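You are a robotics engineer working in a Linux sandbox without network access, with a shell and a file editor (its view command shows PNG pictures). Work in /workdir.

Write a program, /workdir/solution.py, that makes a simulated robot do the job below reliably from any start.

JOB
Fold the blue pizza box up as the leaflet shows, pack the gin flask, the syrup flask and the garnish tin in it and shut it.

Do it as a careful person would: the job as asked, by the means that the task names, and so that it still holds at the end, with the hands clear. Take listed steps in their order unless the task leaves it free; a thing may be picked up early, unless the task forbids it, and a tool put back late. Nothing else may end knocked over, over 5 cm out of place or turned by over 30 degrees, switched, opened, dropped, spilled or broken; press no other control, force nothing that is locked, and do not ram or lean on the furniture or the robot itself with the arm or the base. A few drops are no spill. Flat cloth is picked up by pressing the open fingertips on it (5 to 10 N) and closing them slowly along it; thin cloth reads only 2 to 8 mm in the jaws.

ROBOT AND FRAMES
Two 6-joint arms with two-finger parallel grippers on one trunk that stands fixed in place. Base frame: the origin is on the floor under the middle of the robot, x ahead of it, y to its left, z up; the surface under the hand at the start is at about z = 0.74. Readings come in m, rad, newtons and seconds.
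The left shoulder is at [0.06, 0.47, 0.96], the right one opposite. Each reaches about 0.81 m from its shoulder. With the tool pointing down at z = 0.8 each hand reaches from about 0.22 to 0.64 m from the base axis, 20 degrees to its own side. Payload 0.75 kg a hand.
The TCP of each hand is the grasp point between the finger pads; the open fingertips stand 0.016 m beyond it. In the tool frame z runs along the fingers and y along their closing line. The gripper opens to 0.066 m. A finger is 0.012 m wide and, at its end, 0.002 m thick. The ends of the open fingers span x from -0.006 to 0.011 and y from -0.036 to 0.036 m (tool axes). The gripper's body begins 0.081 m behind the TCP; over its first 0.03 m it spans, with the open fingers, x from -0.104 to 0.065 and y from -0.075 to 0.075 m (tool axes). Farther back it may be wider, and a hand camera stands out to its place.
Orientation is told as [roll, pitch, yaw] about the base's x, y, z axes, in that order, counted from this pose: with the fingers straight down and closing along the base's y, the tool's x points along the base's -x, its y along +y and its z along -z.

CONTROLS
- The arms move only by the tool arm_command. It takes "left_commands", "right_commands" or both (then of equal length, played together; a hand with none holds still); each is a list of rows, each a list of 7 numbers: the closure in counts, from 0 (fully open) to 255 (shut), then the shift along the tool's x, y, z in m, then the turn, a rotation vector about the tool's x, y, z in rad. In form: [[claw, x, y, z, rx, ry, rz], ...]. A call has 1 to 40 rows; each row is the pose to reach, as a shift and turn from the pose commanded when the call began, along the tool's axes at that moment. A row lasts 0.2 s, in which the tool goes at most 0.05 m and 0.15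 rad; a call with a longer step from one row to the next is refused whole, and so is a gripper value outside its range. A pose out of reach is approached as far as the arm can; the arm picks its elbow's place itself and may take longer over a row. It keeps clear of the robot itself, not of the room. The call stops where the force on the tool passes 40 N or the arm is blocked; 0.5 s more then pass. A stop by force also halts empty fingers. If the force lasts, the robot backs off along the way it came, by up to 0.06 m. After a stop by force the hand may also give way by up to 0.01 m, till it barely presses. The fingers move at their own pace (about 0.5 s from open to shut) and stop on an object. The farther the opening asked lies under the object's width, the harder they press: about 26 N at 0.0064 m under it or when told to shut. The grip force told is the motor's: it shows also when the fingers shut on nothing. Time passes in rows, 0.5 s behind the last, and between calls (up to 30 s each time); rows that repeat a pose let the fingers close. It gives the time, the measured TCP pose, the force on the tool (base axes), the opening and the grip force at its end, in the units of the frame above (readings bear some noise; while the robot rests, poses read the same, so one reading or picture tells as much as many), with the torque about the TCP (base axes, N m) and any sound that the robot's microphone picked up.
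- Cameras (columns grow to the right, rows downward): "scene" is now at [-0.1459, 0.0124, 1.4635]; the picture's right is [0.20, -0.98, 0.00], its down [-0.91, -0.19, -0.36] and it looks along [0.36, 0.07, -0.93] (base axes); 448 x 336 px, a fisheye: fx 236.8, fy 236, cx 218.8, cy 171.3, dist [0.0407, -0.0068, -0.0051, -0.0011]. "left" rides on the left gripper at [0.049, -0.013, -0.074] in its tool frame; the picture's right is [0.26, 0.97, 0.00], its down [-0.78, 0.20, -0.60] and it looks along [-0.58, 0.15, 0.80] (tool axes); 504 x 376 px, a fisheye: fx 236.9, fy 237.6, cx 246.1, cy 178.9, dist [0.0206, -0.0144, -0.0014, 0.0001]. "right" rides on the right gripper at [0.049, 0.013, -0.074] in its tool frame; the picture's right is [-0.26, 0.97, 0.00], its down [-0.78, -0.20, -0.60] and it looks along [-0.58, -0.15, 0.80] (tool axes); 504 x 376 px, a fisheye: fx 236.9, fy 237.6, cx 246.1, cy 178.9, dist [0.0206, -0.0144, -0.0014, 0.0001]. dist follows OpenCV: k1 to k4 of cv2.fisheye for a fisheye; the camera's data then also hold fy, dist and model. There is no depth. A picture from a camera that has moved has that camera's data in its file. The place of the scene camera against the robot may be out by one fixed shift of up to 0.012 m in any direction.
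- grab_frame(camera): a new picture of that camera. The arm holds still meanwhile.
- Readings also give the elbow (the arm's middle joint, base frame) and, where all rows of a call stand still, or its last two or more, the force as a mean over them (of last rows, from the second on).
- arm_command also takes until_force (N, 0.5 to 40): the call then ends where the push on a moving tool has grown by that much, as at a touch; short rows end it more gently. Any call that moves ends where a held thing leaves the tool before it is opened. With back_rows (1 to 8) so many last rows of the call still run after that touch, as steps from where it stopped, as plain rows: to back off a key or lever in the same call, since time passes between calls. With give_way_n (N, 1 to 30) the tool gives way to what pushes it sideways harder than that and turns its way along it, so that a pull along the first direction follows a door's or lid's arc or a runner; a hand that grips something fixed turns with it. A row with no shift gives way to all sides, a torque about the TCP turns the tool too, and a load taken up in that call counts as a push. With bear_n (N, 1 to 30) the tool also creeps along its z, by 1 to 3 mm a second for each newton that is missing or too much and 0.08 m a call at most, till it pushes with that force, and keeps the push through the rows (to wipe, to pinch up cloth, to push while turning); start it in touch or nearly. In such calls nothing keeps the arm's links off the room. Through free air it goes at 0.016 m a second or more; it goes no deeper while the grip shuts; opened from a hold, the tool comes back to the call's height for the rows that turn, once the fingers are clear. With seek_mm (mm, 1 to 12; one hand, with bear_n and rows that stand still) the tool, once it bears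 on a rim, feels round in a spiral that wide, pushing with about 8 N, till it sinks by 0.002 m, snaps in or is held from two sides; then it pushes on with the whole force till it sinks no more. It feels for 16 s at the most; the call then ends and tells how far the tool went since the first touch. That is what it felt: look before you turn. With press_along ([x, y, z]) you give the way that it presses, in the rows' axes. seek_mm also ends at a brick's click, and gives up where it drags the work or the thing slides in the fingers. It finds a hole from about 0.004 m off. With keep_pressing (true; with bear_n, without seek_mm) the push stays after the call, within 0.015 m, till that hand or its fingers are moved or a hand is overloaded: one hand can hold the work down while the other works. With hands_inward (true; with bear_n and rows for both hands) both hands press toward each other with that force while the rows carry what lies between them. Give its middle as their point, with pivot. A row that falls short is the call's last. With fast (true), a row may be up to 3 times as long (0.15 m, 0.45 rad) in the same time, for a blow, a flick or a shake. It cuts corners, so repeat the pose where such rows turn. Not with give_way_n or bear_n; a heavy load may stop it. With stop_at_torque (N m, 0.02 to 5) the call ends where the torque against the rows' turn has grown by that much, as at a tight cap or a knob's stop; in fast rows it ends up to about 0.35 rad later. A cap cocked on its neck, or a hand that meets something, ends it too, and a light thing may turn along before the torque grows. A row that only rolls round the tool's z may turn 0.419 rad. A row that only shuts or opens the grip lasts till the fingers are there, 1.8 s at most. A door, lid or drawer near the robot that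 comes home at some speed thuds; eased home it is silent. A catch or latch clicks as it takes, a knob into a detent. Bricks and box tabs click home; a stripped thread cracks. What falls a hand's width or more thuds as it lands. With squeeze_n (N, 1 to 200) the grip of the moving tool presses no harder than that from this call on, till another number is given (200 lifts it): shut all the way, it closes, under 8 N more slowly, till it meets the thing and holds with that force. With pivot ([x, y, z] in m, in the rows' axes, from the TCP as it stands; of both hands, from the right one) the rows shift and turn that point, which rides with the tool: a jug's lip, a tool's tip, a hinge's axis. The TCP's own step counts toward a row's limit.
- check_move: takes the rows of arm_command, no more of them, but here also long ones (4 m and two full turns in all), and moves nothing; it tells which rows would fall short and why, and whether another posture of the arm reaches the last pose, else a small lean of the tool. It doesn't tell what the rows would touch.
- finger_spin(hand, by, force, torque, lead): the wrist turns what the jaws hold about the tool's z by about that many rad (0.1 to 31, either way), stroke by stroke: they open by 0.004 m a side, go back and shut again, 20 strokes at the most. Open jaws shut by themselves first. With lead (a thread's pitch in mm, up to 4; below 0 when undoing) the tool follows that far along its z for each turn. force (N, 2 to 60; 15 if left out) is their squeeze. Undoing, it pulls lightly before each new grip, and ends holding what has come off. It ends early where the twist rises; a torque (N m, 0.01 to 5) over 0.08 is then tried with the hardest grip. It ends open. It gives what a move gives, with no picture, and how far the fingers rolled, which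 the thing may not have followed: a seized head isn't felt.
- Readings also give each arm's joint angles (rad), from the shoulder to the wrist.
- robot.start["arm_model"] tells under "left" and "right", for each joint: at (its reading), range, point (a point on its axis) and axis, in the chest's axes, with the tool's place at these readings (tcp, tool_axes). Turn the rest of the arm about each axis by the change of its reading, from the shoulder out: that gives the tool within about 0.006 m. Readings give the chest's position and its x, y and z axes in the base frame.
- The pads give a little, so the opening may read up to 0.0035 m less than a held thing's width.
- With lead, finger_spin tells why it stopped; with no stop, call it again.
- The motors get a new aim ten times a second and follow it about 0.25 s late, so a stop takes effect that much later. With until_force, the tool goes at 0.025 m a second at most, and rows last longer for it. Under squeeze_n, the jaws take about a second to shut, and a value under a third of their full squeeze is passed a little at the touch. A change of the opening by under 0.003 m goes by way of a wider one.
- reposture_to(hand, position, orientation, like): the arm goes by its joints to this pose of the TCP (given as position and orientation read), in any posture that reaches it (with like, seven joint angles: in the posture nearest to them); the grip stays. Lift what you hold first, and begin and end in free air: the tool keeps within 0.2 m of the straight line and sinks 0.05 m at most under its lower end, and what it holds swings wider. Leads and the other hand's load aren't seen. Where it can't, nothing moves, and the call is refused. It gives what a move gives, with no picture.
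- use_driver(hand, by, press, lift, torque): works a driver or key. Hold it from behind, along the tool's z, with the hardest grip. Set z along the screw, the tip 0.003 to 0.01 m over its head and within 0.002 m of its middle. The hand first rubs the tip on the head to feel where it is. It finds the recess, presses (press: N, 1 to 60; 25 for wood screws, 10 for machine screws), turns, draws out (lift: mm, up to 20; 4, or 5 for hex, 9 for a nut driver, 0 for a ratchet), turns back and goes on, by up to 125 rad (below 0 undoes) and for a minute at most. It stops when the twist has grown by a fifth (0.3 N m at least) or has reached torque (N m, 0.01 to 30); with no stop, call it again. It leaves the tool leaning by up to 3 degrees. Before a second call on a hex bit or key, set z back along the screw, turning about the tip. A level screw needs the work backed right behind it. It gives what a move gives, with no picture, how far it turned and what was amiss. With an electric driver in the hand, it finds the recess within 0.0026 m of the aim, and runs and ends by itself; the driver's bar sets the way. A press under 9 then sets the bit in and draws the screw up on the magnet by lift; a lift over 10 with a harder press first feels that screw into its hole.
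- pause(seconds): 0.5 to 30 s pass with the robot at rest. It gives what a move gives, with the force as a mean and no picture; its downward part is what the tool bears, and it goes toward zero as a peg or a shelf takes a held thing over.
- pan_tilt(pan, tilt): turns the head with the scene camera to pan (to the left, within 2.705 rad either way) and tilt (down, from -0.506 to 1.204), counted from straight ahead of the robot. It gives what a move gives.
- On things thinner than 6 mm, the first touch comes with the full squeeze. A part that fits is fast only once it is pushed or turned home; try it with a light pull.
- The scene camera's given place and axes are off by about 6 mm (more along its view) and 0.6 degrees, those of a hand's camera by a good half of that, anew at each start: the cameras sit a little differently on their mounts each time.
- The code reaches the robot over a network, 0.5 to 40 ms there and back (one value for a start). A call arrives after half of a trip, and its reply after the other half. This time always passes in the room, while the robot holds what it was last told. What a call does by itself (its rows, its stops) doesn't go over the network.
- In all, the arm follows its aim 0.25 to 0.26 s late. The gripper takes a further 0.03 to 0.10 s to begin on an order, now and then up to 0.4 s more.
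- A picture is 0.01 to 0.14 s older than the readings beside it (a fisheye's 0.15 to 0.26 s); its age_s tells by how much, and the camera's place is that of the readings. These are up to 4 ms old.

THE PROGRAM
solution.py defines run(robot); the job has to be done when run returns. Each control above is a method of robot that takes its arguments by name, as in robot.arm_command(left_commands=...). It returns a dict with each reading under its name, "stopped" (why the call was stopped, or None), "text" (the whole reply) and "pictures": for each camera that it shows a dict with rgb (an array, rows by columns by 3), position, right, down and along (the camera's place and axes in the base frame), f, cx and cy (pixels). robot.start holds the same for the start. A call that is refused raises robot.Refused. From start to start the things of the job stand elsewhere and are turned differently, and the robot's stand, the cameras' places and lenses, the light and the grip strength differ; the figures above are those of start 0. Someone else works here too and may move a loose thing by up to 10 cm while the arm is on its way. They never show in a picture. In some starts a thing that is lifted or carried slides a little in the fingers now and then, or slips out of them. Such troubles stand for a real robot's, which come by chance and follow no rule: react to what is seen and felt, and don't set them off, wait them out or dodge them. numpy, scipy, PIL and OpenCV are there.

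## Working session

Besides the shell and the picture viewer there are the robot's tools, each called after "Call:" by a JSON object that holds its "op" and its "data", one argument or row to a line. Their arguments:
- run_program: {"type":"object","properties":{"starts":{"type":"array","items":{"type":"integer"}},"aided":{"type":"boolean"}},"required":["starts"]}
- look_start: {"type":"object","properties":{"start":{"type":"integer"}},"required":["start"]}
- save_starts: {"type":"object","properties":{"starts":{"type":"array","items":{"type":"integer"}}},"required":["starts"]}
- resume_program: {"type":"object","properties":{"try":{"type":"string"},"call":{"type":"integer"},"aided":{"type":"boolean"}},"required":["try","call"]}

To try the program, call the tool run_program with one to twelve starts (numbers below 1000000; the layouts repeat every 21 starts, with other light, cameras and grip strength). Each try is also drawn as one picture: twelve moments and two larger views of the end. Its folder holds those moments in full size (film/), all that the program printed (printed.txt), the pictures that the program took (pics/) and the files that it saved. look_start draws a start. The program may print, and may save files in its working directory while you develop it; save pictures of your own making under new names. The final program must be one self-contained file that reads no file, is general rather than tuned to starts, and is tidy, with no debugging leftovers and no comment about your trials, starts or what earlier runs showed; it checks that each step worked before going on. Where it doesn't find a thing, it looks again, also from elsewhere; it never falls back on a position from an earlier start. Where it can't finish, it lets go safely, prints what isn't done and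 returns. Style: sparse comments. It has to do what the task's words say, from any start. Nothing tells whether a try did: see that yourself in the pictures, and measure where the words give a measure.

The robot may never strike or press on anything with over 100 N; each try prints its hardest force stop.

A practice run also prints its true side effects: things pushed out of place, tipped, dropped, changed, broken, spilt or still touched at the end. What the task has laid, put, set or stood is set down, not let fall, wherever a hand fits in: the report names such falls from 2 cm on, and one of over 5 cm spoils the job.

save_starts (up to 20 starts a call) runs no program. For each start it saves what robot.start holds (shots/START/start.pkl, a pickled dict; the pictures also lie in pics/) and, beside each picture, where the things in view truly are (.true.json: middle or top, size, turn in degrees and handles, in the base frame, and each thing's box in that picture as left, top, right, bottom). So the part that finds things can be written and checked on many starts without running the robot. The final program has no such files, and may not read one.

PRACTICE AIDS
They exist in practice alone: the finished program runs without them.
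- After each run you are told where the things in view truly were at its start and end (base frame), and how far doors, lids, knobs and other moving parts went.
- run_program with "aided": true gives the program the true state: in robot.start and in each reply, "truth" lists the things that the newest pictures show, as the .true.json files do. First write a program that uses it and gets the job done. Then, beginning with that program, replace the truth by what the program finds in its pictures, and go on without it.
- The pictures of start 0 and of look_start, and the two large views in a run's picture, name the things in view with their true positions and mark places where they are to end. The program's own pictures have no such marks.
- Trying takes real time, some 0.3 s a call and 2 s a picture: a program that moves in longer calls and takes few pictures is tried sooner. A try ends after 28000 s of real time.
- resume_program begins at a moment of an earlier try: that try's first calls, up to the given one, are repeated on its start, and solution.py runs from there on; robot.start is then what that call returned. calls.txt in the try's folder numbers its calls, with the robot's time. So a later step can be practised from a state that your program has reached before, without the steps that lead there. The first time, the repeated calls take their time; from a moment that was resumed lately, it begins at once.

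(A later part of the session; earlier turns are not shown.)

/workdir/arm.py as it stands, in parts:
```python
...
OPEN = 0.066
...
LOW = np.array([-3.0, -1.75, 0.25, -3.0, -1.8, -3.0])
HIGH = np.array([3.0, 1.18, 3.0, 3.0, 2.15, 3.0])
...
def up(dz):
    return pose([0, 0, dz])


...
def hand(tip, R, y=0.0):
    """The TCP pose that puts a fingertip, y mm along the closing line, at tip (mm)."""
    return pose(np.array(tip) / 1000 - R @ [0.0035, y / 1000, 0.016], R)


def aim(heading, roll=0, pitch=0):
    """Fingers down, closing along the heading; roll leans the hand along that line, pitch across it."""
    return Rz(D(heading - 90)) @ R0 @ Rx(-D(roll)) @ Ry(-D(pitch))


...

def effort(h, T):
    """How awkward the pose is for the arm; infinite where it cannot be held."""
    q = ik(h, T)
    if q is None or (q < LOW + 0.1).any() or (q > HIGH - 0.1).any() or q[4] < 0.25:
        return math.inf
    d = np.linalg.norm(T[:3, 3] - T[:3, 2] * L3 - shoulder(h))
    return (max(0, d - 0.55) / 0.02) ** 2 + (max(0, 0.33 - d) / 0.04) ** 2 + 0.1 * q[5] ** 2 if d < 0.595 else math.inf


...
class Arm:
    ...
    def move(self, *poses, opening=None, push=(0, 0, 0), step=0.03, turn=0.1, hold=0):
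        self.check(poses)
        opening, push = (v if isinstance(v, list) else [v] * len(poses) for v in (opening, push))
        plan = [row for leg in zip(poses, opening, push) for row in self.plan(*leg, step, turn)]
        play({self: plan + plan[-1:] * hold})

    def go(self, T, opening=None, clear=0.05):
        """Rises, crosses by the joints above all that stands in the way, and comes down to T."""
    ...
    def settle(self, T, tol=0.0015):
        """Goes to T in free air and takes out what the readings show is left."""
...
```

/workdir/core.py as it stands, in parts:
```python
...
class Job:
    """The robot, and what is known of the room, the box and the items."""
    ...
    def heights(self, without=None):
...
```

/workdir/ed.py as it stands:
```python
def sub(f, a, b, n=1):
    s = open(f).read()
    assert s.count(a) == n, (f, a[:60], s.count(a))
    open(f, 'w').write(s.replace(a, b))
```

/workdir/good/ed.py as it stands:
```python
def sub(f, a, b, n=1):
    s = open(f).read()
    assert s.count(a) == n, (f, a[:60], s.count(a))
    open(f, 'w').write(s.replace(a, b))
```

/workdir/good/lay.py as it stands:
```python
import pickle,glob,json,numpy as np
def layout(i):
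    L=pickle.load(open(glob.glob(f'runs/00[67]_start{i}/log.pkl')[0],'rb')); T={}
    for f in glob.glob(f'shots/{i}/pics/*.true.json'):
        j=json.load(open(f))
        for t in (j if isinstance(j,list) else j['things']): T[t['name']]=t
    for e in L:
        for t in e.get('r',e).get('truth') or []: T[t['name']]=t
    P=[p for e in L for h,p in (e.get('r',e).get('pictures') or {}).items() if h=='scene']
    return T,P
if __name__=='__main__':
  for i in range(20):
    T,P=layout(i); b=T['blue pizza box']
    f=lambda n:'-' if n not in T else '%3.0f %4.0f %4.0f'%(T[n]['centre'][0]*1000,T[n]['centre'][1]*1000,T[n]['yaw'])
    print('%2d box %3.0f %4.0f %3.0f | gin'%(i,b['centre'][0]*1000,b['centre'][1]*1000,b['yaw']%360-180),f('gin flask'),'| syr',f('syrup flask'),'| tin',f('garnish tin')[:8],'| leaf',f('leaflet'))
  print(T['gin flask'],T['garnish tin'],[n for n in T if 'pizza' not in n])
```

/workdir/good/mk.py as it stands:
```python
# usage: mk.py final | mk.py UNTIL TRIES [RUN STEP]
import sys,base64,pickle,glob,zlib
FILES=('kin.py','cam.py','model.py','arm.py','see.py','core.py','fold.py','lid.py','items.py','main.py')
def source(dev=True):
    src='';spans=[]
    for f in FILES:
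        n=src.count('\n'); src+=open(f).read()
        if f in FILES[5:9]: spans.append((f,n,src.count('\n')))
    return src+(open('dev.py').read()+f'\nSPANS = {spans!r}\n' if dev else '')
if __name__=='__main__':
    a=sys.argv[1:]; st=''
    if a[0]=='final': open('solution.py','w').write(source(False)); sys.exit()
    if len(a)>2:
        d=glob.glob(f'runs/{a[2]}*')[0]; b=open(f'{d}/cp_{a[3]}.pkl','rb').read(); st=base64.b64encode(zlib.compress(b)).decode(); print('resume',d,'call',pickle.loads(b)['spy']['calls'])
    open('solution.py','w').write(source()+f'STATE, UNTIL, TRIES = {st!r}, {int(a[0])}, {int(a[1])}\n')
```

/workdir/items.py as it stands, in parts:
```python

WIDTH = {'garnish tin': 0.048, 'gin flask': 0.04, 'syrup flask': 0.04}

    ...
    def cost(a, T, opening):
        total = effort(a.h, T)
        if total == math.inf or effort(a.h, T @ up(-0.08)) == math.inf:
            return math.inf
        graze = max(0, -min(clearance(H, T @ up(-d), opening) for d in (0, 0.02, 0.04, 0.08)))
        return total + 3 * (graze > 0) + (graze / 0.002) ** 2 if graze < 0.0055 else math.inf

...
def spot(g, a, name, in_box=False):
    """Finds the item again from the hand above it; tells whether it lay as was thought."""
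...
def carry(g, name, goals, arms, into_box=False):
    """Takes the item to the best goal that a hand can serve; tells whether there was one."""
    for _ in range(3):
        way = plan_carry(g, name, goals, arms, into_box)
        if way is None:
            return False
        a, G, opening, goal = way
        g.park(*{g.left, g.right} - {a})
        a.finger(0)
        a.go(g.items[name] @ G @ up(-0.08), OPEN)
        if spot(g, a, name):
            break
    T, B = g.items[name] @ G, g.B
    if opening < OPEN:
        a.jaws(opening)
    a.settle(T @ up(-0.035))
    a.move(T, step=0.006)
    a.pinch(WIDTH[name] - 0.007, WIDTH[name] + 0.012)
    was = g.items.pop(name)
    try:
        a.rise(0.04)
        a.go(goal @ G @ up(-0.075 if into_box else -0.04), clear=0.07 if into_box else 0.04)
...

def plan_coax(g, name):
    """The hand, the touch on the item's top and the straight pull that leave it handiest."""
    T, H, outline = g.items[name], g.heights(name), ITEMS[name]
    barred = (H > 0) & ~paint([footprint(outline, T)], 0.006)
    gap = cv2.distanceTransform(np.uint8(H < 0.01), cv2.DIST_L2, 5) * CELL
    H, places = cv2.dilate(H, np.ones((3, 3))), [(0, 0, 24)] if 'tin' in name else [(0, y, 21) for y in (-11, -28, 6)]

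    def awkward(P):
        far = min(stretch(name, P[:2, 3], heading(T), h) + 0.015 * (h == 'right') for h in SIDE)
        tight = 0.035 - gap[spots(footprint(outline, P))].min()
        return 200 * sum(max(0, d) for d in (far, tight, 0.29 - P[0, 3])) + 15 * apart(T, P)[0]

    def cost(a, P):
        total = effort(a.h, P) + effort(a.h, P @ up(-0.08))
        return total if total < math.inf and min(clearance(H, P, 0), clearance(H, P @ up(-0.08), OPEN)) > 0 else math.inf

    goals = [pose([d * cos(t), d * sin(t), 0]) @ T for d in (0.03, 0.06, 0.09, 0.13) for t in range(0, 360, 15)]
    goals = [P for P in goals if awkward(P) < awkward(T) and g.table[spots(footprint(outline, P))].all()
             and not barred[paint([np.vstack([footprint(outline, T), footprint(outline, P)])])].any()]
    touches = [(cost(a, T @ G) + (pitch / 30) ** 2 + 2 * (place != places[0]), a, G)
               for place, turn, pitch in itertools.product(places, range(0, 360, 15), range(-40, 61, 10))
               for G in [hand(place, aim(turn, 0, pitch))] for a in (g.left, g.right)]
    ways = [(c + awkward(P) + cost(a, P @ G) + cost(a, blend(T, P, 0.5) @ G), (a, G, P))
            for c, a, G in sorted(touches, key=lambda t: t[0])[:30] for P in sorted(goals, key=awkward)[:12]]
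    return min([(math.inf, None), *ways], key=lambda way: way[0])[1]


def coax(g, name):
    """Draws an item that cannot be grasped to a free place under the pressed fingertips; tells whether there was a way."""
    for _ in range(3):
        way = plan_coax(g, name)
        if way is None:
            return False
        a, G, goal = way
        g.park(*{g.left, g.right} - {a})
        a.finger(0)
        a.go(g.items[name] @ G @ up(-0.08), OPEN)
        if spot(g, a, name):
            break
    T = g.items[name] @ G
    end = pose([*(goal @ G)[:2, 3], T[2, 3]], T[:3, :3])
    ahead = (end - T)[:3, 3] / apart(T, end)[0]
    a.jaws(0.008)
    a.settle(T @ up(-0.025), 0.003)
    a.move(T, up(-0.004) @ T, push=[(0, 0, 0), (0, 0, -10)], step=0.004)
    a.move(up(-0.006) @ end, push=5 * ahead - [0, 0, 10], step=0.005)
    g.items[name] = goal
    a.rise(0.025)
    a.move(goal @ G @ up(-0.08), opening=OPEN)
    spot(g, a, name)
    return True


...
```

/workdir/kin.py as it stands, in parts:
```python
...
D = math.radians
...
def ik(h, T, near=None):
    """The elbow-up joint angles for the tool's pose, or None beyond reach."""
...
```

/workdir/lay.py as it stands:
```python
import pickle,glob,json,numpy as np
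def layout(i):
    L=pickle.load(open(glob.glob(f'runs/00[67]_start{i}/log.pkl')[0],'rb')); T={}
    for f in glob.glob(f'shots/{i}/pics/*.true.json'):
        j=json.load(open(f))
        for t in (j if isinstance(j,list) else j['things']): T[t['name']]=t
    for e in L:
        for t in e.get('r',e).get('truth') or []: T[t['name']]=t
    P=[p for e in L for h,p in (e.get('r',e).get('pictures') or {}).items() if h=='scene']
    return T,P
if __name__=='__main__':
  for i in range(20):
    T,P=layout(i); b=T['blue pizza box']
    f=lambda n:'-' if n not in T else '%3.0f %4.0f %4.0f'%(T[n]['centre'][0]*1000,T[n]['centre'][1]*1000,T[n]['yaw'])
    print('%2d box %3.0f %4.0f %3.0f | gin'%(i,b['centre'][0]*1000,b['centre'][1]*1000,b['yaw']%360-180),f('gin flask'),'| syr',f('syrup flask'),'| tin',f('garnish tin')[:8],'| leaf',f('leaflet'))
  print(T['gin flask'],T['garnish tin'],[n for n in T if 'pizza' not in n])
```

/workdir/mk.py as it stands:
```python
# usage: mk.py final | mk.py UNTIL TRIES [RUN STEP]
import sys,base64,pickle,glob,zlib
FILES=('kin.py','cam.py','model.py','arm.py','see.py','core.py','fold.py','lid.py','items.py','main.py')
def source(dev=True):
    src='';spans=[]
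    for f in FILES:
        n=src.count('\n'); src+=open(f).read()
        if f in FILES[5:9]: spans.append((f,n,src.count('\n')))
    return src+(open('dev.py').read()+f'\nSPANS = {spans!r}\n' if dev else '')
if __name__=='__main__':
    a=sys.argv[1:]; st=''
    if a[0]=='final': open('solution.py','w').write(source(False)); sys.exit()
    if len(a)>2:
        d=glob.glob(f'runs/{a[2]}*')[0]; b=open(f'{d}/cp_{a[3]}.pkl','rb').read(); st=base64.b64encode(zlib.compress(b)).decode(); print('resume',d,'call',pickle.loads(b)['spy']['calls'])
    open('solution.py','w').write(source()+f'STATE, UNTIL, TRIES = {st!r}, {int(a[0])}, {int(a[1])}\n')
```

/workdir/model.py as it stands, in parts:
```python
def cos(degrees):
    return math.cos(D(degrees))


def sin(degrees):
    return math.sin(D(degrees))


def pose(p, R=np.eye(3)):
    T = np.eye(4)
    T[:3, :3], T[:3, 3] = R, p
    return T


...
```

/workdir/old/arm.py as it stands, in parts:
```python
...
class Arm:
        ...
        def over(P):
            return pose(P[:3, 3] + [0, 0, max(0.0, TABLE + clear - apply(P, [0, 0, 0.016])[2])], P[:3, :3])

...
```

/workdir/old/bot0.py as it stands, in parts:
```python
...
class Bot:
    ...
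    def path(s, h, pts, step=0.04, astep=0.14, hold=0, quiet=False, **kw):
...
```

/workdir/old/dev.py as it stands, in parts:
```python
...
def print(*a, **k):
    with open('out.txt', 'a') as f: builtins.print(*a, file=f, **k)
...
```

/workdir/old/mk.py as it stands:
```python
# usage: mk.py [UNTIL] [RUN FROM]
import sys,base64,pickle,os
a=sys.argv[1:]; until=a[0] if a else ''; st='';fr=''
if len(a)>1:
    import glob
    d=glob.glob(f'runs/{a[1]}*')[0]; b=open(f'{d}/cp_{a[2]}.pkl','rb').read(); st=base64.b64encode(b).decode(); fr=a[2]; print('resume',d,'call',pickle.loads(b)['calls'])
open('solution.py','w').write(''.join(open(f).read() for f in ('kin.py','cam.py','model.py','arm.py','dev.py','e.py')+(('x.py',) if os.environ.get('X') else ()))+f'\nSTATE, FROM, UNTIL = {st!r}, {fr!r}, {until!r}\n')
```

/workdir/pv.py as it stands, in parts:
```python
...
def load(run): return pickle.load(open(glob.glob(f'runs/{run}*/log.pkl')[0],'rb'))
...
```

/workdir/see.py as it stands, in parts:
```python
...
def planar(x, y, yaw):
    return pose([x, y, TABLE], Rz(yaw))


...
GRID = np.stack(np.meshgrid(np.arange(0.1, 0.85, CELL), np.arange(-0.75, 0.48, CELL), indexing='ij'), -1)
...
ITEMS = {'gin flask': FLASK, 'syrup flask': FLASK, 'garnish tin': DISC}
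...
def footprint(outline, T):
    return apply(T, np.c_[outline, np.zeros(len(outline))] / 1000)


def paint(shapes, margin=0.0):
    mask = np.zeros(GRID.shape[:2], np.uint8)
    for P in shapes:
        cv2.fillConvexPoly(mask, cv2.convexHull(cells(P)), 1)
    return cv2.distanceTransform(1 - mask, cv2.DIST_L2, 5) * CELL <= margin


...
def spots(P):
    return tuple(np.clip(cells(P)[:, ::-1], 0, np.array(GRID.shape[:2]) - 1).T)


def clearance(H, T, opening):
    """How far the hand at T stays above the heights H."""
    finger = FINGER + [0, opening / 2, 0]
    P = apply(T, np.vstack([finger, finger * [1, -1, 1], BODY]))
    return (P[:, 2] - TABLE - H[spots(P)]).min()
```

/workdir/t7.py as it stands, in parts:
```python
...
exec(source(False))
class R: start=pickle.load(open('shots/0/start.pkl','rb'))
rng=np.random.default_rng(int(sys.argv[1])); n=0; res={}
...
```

```bash
cd /workdir && cat > t8.py <<'E'
import sys,pickle,glob,time
from mk import source
src=source(False).replace("    return min([(math.inf, None), *ways]","    print('  goals',len(goals),'touches',sum(t[0]<math.inf for t in touches),'reach',sum(effort(a.h,T@G)<math.inf for _,a,G in touches),'best clear',max([clearance(H,T@G,0) for _,a,G in touches if effort(a.h,T@G)<math.inf],default=9),'table',g.table[spots(footprint(outline,T))].mean(),'awk',awkward(T))\n    return min([(math.inf, None), *ways]")
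exec(src)
class R: start=pickle.load(open('shots/0/start.pkl','rb'))
ims=[]
for s,name,x,y,h in (21,'gin flask',.636,-.029,62),(33,'garnish tin',.655,.005,178),(39,'syrup flask',.618,-.034,91),(21,'syrup flask',.626,.011,8),(38,'syrup flask',.624,.02,167),(39,'syrup flask',.218,.074,17),(33,'syrup flask',.228,-.098,-171),(33,'syrup flask',.674,.057,108):
    st=pickle.load(open(f'runs/087_start{s}/cp_14.pkl','rb')); g=Job(R)
    for k in('B','table','room','angles'): setattr(g,k,st[k])
    g.items={name:planar(x,y,D(h))}; print(s,name,x,y,h); plan_coax(g,name)
    H=g.heights(); im=np.dstack([np.uint8(np.clip(H*2500,0,255)),np.uint8(g.table*70),np.uint8(paint([footprint(ITEMS[name],g.items[name])])*255)]); ims.append(np.ascontiguousarray(im[::-1,::-1][:,:340]))
cv2.imwrite('v/a.png',np.vstack([np.hstack(ims[:4]),np.hstack(ims[4:])]))
E
python3 t8.py
```

```text
21 gin flask 0.636 -0.029 62
  goals 55 touches 0 reach 0 best clear 9 table 1.0 awk 21.730577530644435
33 garnish tin 0.655 0.005 178
  goals 42 touches 0 reach 0 best clear 9 table 1.0 awk 17.429798569066747
39 syrup flask 0.618 -0.034 91
  goals 46 touches 2 reach 2 best clear 0.01617909292735098 table 1.0 awk 12.662506748283873
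21 syrup flask 0.626 0.011 8
  goals 48 touches 0 reach 0 best clear 9 table 1.0 awk 15.448691697862053
38 syrup flask 0.624 0.02 167
  goals 57 touches 0 reach 0 best clear 9 table 1.0 awk 20.203729729785877
39 syrup flask 0.218 0.074 17
  goals 0 touches 223 reach 1085 best clear 0.018776869068383162 table 0.25 awk 20.19999983310699
33 syrup flask 0.228 -0.098 -171
  goals 2 touches 251 reach 984 best clear 0.018776869068383162 table 0.875 awk 16.399999910593028
33 syrup flask 0.674 0.057 108
  goals 46 touches 0 reach 0 best clear 9 table 1.0 awk 20.57840309724859
```

View /workdir/v/a.png

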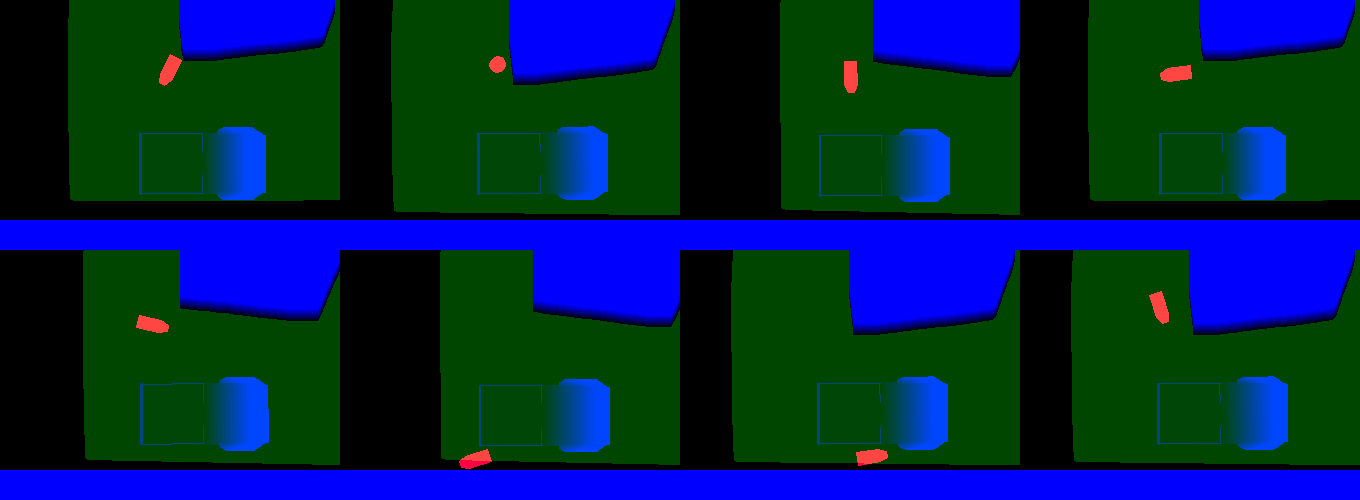

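```bash
cd /workdir && python3 - <<'E'
from ed import sub
sub('items.py','''def plan_coax(g, name):''','''def over(T):
    return up(0.04) @ T @ up(-0.04)


def plan_coax(g, name):''')
sub('items.py',"""        total = effort(a.h, P) + effort(a.h, P @ up(-0.08))
        return total if total < math.inf and min(clearance(H, P, 0), clearance(H, P @ up(-0.08), OPEN)) > 0 else math.inf
""","""        total = effort(a.h, P) + effort(a.h, over(P))
        return total if total < math.inf and min(clearance(H, P, 0), clearance(H, over(P), OPEN)) > 0.008 else math.inf
""")
sub('items.py',"""    goals = [pose([d * cos(t)""","""    borne = lambda P: g.table[spots(footprint(outline, P))].sum()
    goals = [pose([d * cos(t)""")
sub('items.py',"""awkward(T) and g.table[spots(footprint(outline, P))].all()""","""awkward(T) and borne(P) >= borne(T)""")
sub('items.py',"range(-40, 61, 10))\n               for G","range(-48, 49, 4))\n               for G")
sub('items.py',"""        a.go(g.items[name] @ G @ up(-0.08), OPEN)
        if spot(g, a, name):
            break
    T = g.items[name] @ G
    end""","""        a.go(over(g.items[name] @ G), OPEN)
        if spot(g, a, name):
            break
    T = g.items[name] @ G
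    end""")
sub('items.py',"    a.settle(T @ up(-0.025), 0.003)\n","    a.settle(up(0.02) @ T, 0.003)\n")
sub('items.py',"    a.move(goal @ G @ up(-0.08), opening=OPEN)\n","    a.move(over(end), opening=OPEN)\n")
E
(timeout 280 python3 t7.py 1 150 > v/o1.txt 2>&1 &) ; timeout 280 python3 t7.py 2 150; sleep 5; cat v/o1.txt
```

```text
start36 gar [ 0.662 -0.12 ] 75 none  0.2s
start38 syr [0.648 0.03 ] -128 coax  left [0.59  0.046] lean 48 0.4s
start21 gin [ 0.636 -0.029] 62 none  0.4s
start33 gar [0.655 0.005] 178 none  0.3s
start33 syr [0.488 0.034] -175 coax  left [0.51  0.055] lean 16 0.5s
start38 syr [ 0.674 -0.   ] 71 none  0.3s
start21 gar [0.652 0.013] 56 none  0.3s
start33 gin [0.654 0.151] -20 coax  left [0.524 0.151] lean 32 0.5s
start39 syr [ 0.618 -0.034] 91 none  0.3s
start39 syr [0.553 0.026] 148 coax  left [ 0.51  -0.016] lean 32 0.5s
start39 gin [0.644 0.082] 67 coax  left [0.616 0.074] lean 48 0.4s
start33 gin [0.633 0.154] 158 coax  left [0.555 0.199] lean 28 0.5s
start38 gin [0.657 0.14 ] 150 coax  left [0.531 0.174] lean 36 0.5s
{'grasp': 137, 'none': 6, 'coax': 7}
start38 gin [0.581 0.005] 163 coax  left [ 0.551 -0.047] lean 44 0.6s
start36 gin [0.666 0.113] 42 coax  left [0.636 0.113] lean 40 0.4s
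start38 gin [ 0.587 -0.052] 29 coax  right [ 0.545 -0.01 ] lean 36 0.5s
start21 syr [0.626 0.011] 8 none  0.4s
start33 syr [0.674 0.057] 108 none  0.4s
start33 syr [ 0.228 -0.098] -171 none  right [ 0.235 -0.127] lean 0 1.1s
start39 gin [ 0.668 -0.015] -39 none  0.3s
start39 syr [0.218 0.074] 17 coax  left [0.251 0.199] lean 4 0.6s
start38 syr [0.624 0.02 ] 167 coax  left [ 0.56  -0.043] lean 48 0.5s
start21 gin [0.648 0.166] 160 coax  left [0.57  0.211] lean 32 0.5s
start22 gin [ 0.495 -0.021] -160 coax  left [0.525 0.031] lean 24 0.5s
start36 syr [ 0.634 -0.142] 109 coax  right [ 0.608 -0.127] lean 36 0.4s
start39 syr [0.652 0.139] -36 coax  left [0.522 0.139] lean 36 0.3s
{'grasp': 137, 'coax': 9, 'none': 4}
```

```bash
cd /workdir && python3 - <<'E'
import pickle,numpy as np
s=pickle.load(open('shots/0/start.pkl','rb'))
m=s['arm_model']['left']
for j in (m['joints'] if isinstance(m,dict) and 'joints' in m else m): print(j)
from mk import source
exec(source(False))
for lim in (1.08,1.13,1.16):
  for lean in (30,36,42,48,54):
    best=0
    for r in np.arange(.6,.8,.002):
        T=hand([60+r*1000,470,761],aim(90,0,-lean)); q=ik('left',T)
        T2=hand([60+r*1000,470,761],aim(-90,0,-lean)); q2=ik('left',T2)
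        for q,T in((q,T),(q2,T2)):
            if q is not None and q[1]<lim and q[4]>.2 and T[0,2]>0: best=r; qq=q; c=clearance(np.zeros(GRID.shape[:2]),T,0)
    print(lim,lean,round(best,3),qq.round(2),round(c,3))
E
python3 - <<'E'
import sys; sys.path.insert(0,'/workdir')
import os; os.chdir('/workdir')
from lay import layout
import numpy as np
R=[]
for i in range(20):
    T,_=layout(i)
    for n in ('gin flask','syrup flask','garnish tin'):
        x,y=T[n]['centre'][:2]; R.append((round(min(np.hypot(x-.06,y-.47),np.hypot(x-.06,y+.47)),3),round(np.hypot(x,y),3),i,n[:3],x,y))
print(sorted(R)[-12:])
E
```

```text
at
range
point
axis
slides
tcp
tool_axes
1.08 30 0.684 [-0.    1.07  0.86 -0.    0.69 -3.14] 0.017
1.08 36 0.698 [-0.    1.07  0.9  -0.    0.54 -3.14] 0.017
1.08 42 0.71 [-0.    1.08  0.94 -0.    0.39 -3.14] 0.016
1.08 48 0.716 [-0.    1.07  1.01 -0.    0.22 -3.14] 0.006
1.08 54 0.648 [-0.    0.88  1.52 -3.14  0.2  -0.  ] -0.009
1.13 30 0.694 [-0.    1.13  0.75 -0.    0.75 -3.14] 0.017
1.13 36 0.708 [-0.    1.12  0.8  -0.    0.59 -3.14] 0.017
1.13 42 0.72 [-0.    1.13  0.84 -0.    0.44 -3.14] 0.016
1.13 48 0.728 [-0.    1.12  0.91 -0.    0.27 -3.14] 0.006
1.13 54 0.648 [-0.    0.88  1.52 -3.14  0.2  -0.  ] -0.009
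1.16 30 0.698 [-0.    1.15  0.69 -0.    0.77 -3.14] 0.017
1.16 36 0.714 [-0.    1.16  0.72 -0.    0.63 -3.14] 0.017
1.16 42 0.726 [-0.    1.16  0.78 -0.    0.47 -3.14] 0.016
1.16 48 0.734 [-0.    1.15  0.85 -0.    0.3  -3.14] 0.006
1.16 54 0.648 [-0.    0.88  1.52 -3.14  0.2  -0.  ] -0.009
[(np.float64(0.61), np.float64(0.507), 13, 'gin', 0.504, 0.051), (np.float64(0.618), np.float64(0.583), 16, 'gar', 0.57, 0.121), (np.float64(0.631), np.float64(0.512), 8, 'gin', 0.511, -0.029), (np.float64(0.637), np.float64(0.609), 12, 'syr', 0.596, 0.126), (np.float64(0.648), np.float64(0.617), 19, 'gar', 0.605, 0.12), (np.float64(0.651), np.float64(0.528), 2, 'gar', 0.528, 0.018), (np.float64(0.662), np.float64(0.599), 11, 'gar', 0.594, 0.079), (np.float64(0.665), np.float64(0.575), 5, 'gar', 0.573, -0.047), (np.float64(0.668), np.float64(0.591), 15, 'syr', 0.588, -0.061), (np.float64(0.67), np.float64(0.579), 5, 'syr', 0.577, 0.044), (np.float64(0.679), np.float64(0.566), 6, 'syr', 0.566, -0.017), (np.float64(0.68), np.float64(0.593), 18, 'gar', 0.591, -0.045)]
```

```bash
cd /workdir && python3 - <<'E'
import pickle
print(pickle.load(open('shots/0/start.pkl','rb'))['arm_model']['left']['range'])
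from ed import sub
sub('arm.py',"def effort(h, T):","def effort(h, T, spare=0.1):")
sub('arm.py',"(q < LOW + 0.1).any() or (q > HIGH - 0.1).any()","(q < LOW + spare).any() or (q > HIGH - spare).any()")
sub('items.py',"""    H, places = cv2.dilate(H, np.ones((3, 3))), [(0, 0, 24)] if 'tin' in name else [(0, y, 21) for y in (-11, -28, 6)]
""","""    H, middle = cv2.dilate(H, np.ones((3, 3))), np.array([0, 0, 24] if 'tin' in name else [0, -11, 21])
    rim = [(12 * cos(t), (12 if 'tin' in name else 24) * sin(t), 0) for t in range(0, 360, 45)]
""")
sub('items.py',"effort(a.h, P) + effort(a.h, over(P))","effort(a.h, P, 0.04) + effort(a.h, over(P), 0.04)")
sub('items.py',"""    touches = [(cost(a, T @ G) + (pitch / 30) ** 2 + 2 * (place != places[0]), a, G)
               for place, turn, pitch in itertools.product(places, range(0, 360, 15), range(-48, 49, 4))
               for G in [hand(place, aim(turn, 0, pitch))] for a in (g.left, g.right)]
""","""    touches = [(cost(a, T @ G) + (pitch / 30) ** 2 + 3 * any(off), a, G)
               for off, turn, pitch in itertools.product([(0, 0, 0), *rim], range(0, 360, 15), range(-40, 49, 4))
               for G in [hand(middle + off, aim(turn, 0, pitch))] for a in (g.left, g.right)]
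""")
E
(timeout 280 python3 t7.py 1 150 > v/o1.txt 2>&1 &) ; timeout 280 python3 t7.py 2 150; sleep 5; cat v/o1.txt
```

```text
[[-3.05433, 3.05433], [-1.81514, 1.22173], [0.0, 0.0], [0.03491, 3.10669], [-3.05433, 3.05433], [-1.8326, 2.19911], [-3.05433, 3.05433]]
start36 gar [ 0.662 -0.12 ] 75 coax  right [ 0.633 -0.127] lean 48 0.5s
start38 syr [0.648 0.03 ] -128 coax  left [0.561 0.007] lean 40 0.5s
start21 gin [ 0.636 -0.029] 62 coax  right [0.573 0.034] lean 48 0.5s
start33 gar [0.655 0.005] 178 none  0.4s
start33 syr [0.488 0.034] -175 coax  left [0.51  0.055] lean 16 0.8s
start38 syr [ 0.674 -0.   ] 71 none  0.4s
start21 gar [0.652 0.013] 56 none  0.5s
start33 gin [0.654 0.151] -20 coax  left [0.524 0.151] lean 32 0.6s
start39 syr [ 0.618 -0.034] 91 coax  right [ 0.576 -0.077] lean 40 0.5s
start39 syr [0.553 0.026] 148 coax  left [ 0.51  -0.016] lean 32 0.6s
start39 gin [0.644 0.082] 67 coax  left [0.616 0.09 ] lean 44 0.5s
start33 gin [0.633 0.154] 158 coax  left [0.555 0.199] lean 28 0.6s
start38 gin [0.657 0.14 ] 150 coax  left [0.531 0.174] lean 36 0.6s
{'grasp': 137, 'coax': 10, 'none': 3}
start38 gin [0.581 0.005] 163 coax  left [ 0.551 -0.047] lean 44 0.6s
start36 gin [0.666 0.113] 42 coax  left [0.645 0.134] lean 44 0.4s
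start38 gin [ 0.587 -0.052] 29 coax  right [ 0.545 -0.01 ] lean 36 0.5s
start21 syr [0.626 0.011] 8 coax  left [0.581 0.089] lean 48 0.5s
start33 syr [0.674 0.057] 108 none  0.5s
start33 syr [ 0.228 -0.098] -171 none  right [ 0.235 -0.127] lean 0 2.0s
start39 gin [ 0.668 -0.015] -39 none  0.4s
start39 syr [0.218 0.074] 17 coax  left [0.251 0.199] lean 4 1.1s
start38 syr [0.624 0.02 ] 167 coax  left [ 0.511 -0.045] lean 48 0.6s
start21 gin [0.648 0.166] 160 coax  left [0.57  0.211] lean 32 0.6s
start22 gin [ 0.495 -0.021] -160 coax  left [0.525 0.031] lean 24 0.7s
start36 syr [ 0.634 -0.142] 109 coax  right [ 0.608 -0.127] lean 36 0.5s
start39 syr [0.652 0.139] -36 coax  left [0.522 0.139] lean 36 0.5s
{'grasp': 137, 'coax': 10, 'none': 3}
```

```bash
cd /workdir && python3 mk.py 99 8
```

```text
(no output)
```

Call:
{"op": "run_program", "data": {
  "starts": [1010,1023,1015],
  "aided": true
}}

```text
start 1010: the program ran to its end; ended at 1070 s after 565 calls; force stops 0; side effects: none; picture: runs/090_start1010/film.png
truly, at the start (base frame, m): blue pizza box middle [0.329, -0.241, 0.741], turned 172.0 degrees; gin flask middle [0.393, 0.144, 0.751], turned 102.0 degrees; blue pizza box inside top [0.328, -0.243, 0.743], turned 172.0 degrees; syrup flask middle [0.372, 0.036, 0.751], turned 99.0 degrees; garnish tin middle [0.528, 0.018, 0.752], turned -57.0 degrees; blue pizza box left back ear middle [0.427, -0.378, 0.741], turned to 0.0 degrees (shut 90.0, open 0.0); blue pizza box back wall middle [0.311, -0.362, 0.741], turned to -0.0 degrees (shut 90.0, open 0.0); blue pizza box inner wall middle [0.354, -0.063, 0.741], turned to 0.0 degrees (shut 90.0, open 0.0); blue pizza box left side middle [0.445, -0.257, 0.741], turned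 to 0.0 degrees (shut 90.0, open 0.0); blue pizza box wall top middle [0.35, -0.091, 0.741], turned to -0.0 degrees (shut 90.0, open 0.0); blue pizza box left lid wing middle [0.4, -0.496, 0.741], turned to 0.0 degrees (shut 90.0, open 0.0); blue pizza box front wall middle [0.346, -0.12, 0.741], turned to -0.0 degrees (shut 90.0, open 0.0); blue pizza box lid middle [0.295, -0.478, 0.741], turned to 0.0 degrees (shut 90.0, open 0.0); blue pizza box right front ear middle [0.23, -0.103, 0.741], turned to -0.0 degrees (shut 90.0, open 0.0); blue pizza box right back ear middle [0.196, -0.345, 0.741], turned to 0.0 degrees (shut 90.0, open 0.0); blue pizza box left front ear middle [0.462, -0.136, 0.741], turned to -0.0 degrees (shut 90.0, open 0.0)
truly, at the end (base frame, m): blue pizza box middle [0.363, -0.036, 0.741], turned 178.0 degrees; blue pizza box inside top [0.363, -0.038, 0.743], turned 178.0 degrees; blue pizza box wall top middle [0.366, 0.057, 0.793], turned to 81.3 degrees (shut 90.0, open 0.0); riser tube middle [0.49, 0.48, 0.831], turned -90.0 degrees; siphon spout middle [0.492, 0.38, 0.778], turned -90.0 degrees; blue pizza box front wall middle [0.366, 0.061, 0.767], turned to 89.5 degrees (shut 90.0, open 0.0); blue pizza box inner wall middle [0.366, 0.054, 0.768], turned to 97.8 degrees (shut 90.0, open 0.0); soda charger middle [0.49, 0.43, 0.778], turned -90.0 degrees; drying block middle [0.49, 0.43, 0.76], turned -90.0 degrees; blue pizza box back wall middle [0.359, -0.132, 0.767], turned to 90.5 degrees (shut 90.0, open 0.0)
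truly, parts that move: blue pizza box left back ear turns from 90 (shut) to 0 (open) degrees: 0 at the start, -75.1 to 154.7 on the way, 91.8 at the end; blue pizza box back wall turns from 90 (shut) to 0 (open) degrees: -0 at the start, -2.7 to 90.5 on the way, 90.5 at the end; blue pizza box inner wall turns from 90 (shut) to 0 (open) degrees: 0 at the start, 0 to 109.9 on the way, 97.8 at the end; blue pizza box left side turns from 90 (shut) to 0 (open) degrees: 0 at the start, 0 to 160 on the way, 89.9 at the end; blue pizza box wall top turns from 90 (shut) to 0 (open) degrees: -0 at the start, -0.1 to 98.6 on the way, 81.3 at the end; blue pizza box left lid wing turns from 90 (shut) to 0 (open) degrees: 0 at the start, 0 to 111.9 on the way, 88 at the end; blue pizza box front wall turns from 90 (shut) to 0 (open) degrees: -0 at the start, -4.4 to 90.5 on the way, 89.5 at the end; blue pizza box lid turns from 90 (shut) to 0 (open) degrees: 0 at the start, -7.7 to 91.6 on the way, 91.6 at the end

start 1023: the program ran to its end; ended at 1073 s after 576 calls; force stops 1, the hardest at 40 N; side effects: none; picture: runs/090_start1023/film.png
truly, at the start (base frame, m): blue pizza box middle [0.363, -0.332, 0.741], turned 174.0 degrees; gin flask middle [0.411, 0.114, 0.751], turned 103.0 degrees; blue pizza box inside top [0.363, -0.334, 0.743], turned 174.0 degrees; syrup flask middle [0.588, -0.061, 0.751], turned -165.0 degrees; garnish tin middle [0.412, -0.07, 0.752], turned -99.0 degrees; blue pizza box left side middle [0.48, -0.345, 0.741], turned to 0.0 degrees (shut 90.0, open 0.0); blue pizza box left back ear middle [0.467, -0.466, 0.741], turned to 0.0 degrees (shut 90.0, open 0.0); blue pizza box back wall middle [0.351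, -0.454, 0.741], turned to -0.0 degrees (shut 90.0, open 0.0); blue pizza box left front ear middle [0.492, -0.223, 0.741], turned to -0.0 degrees (shut 90.0, open 0.0); blue pizza box front wall middle [0.376, -0.211, 0.741], turned to -0.0 degrees (shut 90.0, open 0.0); leaflet middle [0.681, -0.395, 0.873], turned -89.0 degrees; blue pizza box wall top middle [0.379, -0.182, 0.741], turned to -0.0 degrees (shut 90.0, open 0.0); blue pizza box right side middle [0.247, -0.32, 0.741], turned to 0.0 degrees (shut 90.0, open 0.0); blue pizza box inner wall middle [0.382, -0.154, 0.741], turned to 0.0 degrees (shut 90.0, open 0.0); blue pizza box right back ear middle [0.234, -0.441, 0.741], turned to 0.0 degrees (shut 90.0, open 0.0); blue pizza box right front ear middle [0.26, -0.198, 0.741], turned to -0.0 degrees (shut 90.0, open 0.0)
truly, at the end (base frame, m): blue pizza box middle [0.362, -0.032, 0.741], turned -178.0 degrees; blue pizza box inside top [0.362, -0.034, 0.743], turned -178.0 degrees; riser tube middle [0.49, 0.43, 0.831], turned -90.0 degrees; blue pizza box wall top middle [0.359, 0.062, 0.793], turned to 80.7 degrees (shut 90.0, open 0.0); siphon spout middle [0.492, 0.33, 0.778], turned -90.0 degrees; blue pizza box front wall middle [0.358, 0.065, 0.767], turned to 89.5 degrees (shut 90.0, open 0.0); blue pizza box inner wall middle [0.359, 0.058, 0.768], turned to 98.4 degrees (shut 90.0, open 0.0); drying block middle [0.49, 0.38, 0.76], turned -90.0 degrees
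truly, parts that move: blue pizza box left side turns from 90 (shut) to 0 (open) degrees: 0 at the start, 0 to 160.7 on the way, 90.8 at the end; blue pizza box left back ear turns from 90 (shut) to 0 (open) degrees: 0 at the start, -76.9 to 154.9 on the way, 92 at the end; blue pizza box back wall turns from 90 (shut) to 0 (open) degrees: -0 at the start, -2.7 to 90.6 on the way, 90.5 at the end; blue pizza box left front ear turns from 90 (shut) to 0 (open) degrees: -0 at the start, -77 to 141.1 on the way, 89.6 at the end; blue pizza box front wall turns from 90 (shut) to 0 (open) degrees: -0 at the start, -3.6 to 90.6 on the way, 89.5 at the end; blue pizza box wall top turns from 90 (shut) to 0 (open) degrees: -0 at the start, -0.2 to 98.2 on the way, 80.7 at the end; blue pizza box right side turns from 90 (shut) to 0 (open) degrees: 0 at the start, 0 to 152.1 on the way, 89.9 at the end; blue pizza box inner wall turns from 90 (shut) to 0 (open) degrees: 0 at the start, 0 to 110.4 on the way, 98.4 at the end

start 1015: the program ran to its end; ended at 1102 s after 596 calls; force stops 0; side effects: none; picture: runs/090_start1015/film.png
truly, at the start (base frame, m): blue pizza box middle [0.445, -0.097, 0.741], turned -167.0 degrees; gin flask middle [0.304, 0.135, 0.751], turned 140.0 degrees; blue pizza box inside top [0.445, -0.099, 0.743], turned -167.0 degrees; syrup flask middle [0.336, 0.238, 0.751], turned 76.0 degrees; garnish tin middle [0.448, 0.203, 0.752], turned 19.0 degrees; blue pizza box right side middle [0.331, -0.124, 0.741], turned to 0.0 degrees (shut 90.0, open 0.0); blue pizza box right front ear middle [0.303, -0.005, 0.741], turned to -0.0 degrees (shut 90.0, open 0.0); blue pizza box front wall middle [0.417, 0.022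, 0.741], turned to -0.0 degrees (shut 90.0, open 0.0); blue pizza box wall top middle [0.411, 0.05, 0.741], turned to -0.0 degrees (shut 90.0, open 0.0); blue pizza box inner wall middle [0.404, 0.077, 0.741], turned to 0.0 degrees (shut 90.0, open 0.0); blue pizza box right back ear middle [0.359, -0.243, 0.741], turned to 0.0 degrees (shut 90.0, open 0.0); blue pizza box back wall middle [0.473, -0.217, 0.741], turned to -0.0 degrees (shut 90.0, open 0.0); blue pizza box left side middle [0.559, -0.071, 0.741], turned to 0.0 degrees (shut 90.0, open 0.0); blue pizza box left front ear middle [0.531, 0.048, 0.741], turned to -0.0 degrees (shut 90.0, open 0.0); blue pizza box left back ear middle [0.587, -0.19, 0.741], turned to 0.0 degrees (shut 90.0, open 0.0); blue pizza box right lid wing middle [0.396, -0.358, 0.741], turned to 0.0 degrees (shut 90.0, open 0.0)
truly, at the end (base frame, m): blue pizza box middle [0.364, -0.02, 0.741], turned -176.0 degrees; blue pizza box inside top [0.364, -0.022, 0.743], turned -176.0 degrees; blue pizza box wall top middle [0.357, 0.073, 0.793], turned to 80.9 degrees (shut 90.0, open 0.0); blue pizza box front wall middle [0.357, 0.077, 0.767], turned to 89.5 degrees (shut 90.0, open 0.0); blue pizza box inner wall middle [0.358, 0.07, 0.768], turned to 98.2 degrees (shut 90.0, open 0.0); siphon spout middle [0.492, 0.48, 0.778], turned -90.0 degrees; riser tube middle [0.49, 0.58, 0.831], turned -90.0 degrees
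truly, parts that move: blue pizza box right side turns from 90 (shut) to 0 (open) degrees: 0 at the start, 0 to 159 on the way, 90 at the end; blue pizza box right front ear turns from 90 (shut) to 0 (open) degrees: -0 at the start, -71.9 to 144.2 on the way, 89.6 at the end; blue pizza box front wall turns from 90 (shut) to 0 (open) degrees: -0 at the start, -2.5 to 90.5 on the way, 89.5 at the end; blue pizza box wall top turns from 90 (shut) to 0 (open) degrees: -0 at the start, -0.4 to 98.2 on the way, 80.9 at the end; blue pizza box inner wall turns from 90 (shut) to 0 (open) degrees: 0 at the start, 0 to 109.7 on the way, 98.2 at the end; blue pizza box right back ear turns from 90 (shut) to 0 (open) degrees: 0 at the start, -71.9 to 154.9 on the way, 92 at the end; blue pizza box back wall turns from 90 (shut) to 0 (open) degrees: -0 at the start, -2.8 to 90.6 on the way, 90.5 at the end; blue pizza box left side turns from 90 (shut) to 0 (open) degrees: 0 at the start, 0 to 158.2 on the way, 89.5 at the end
```

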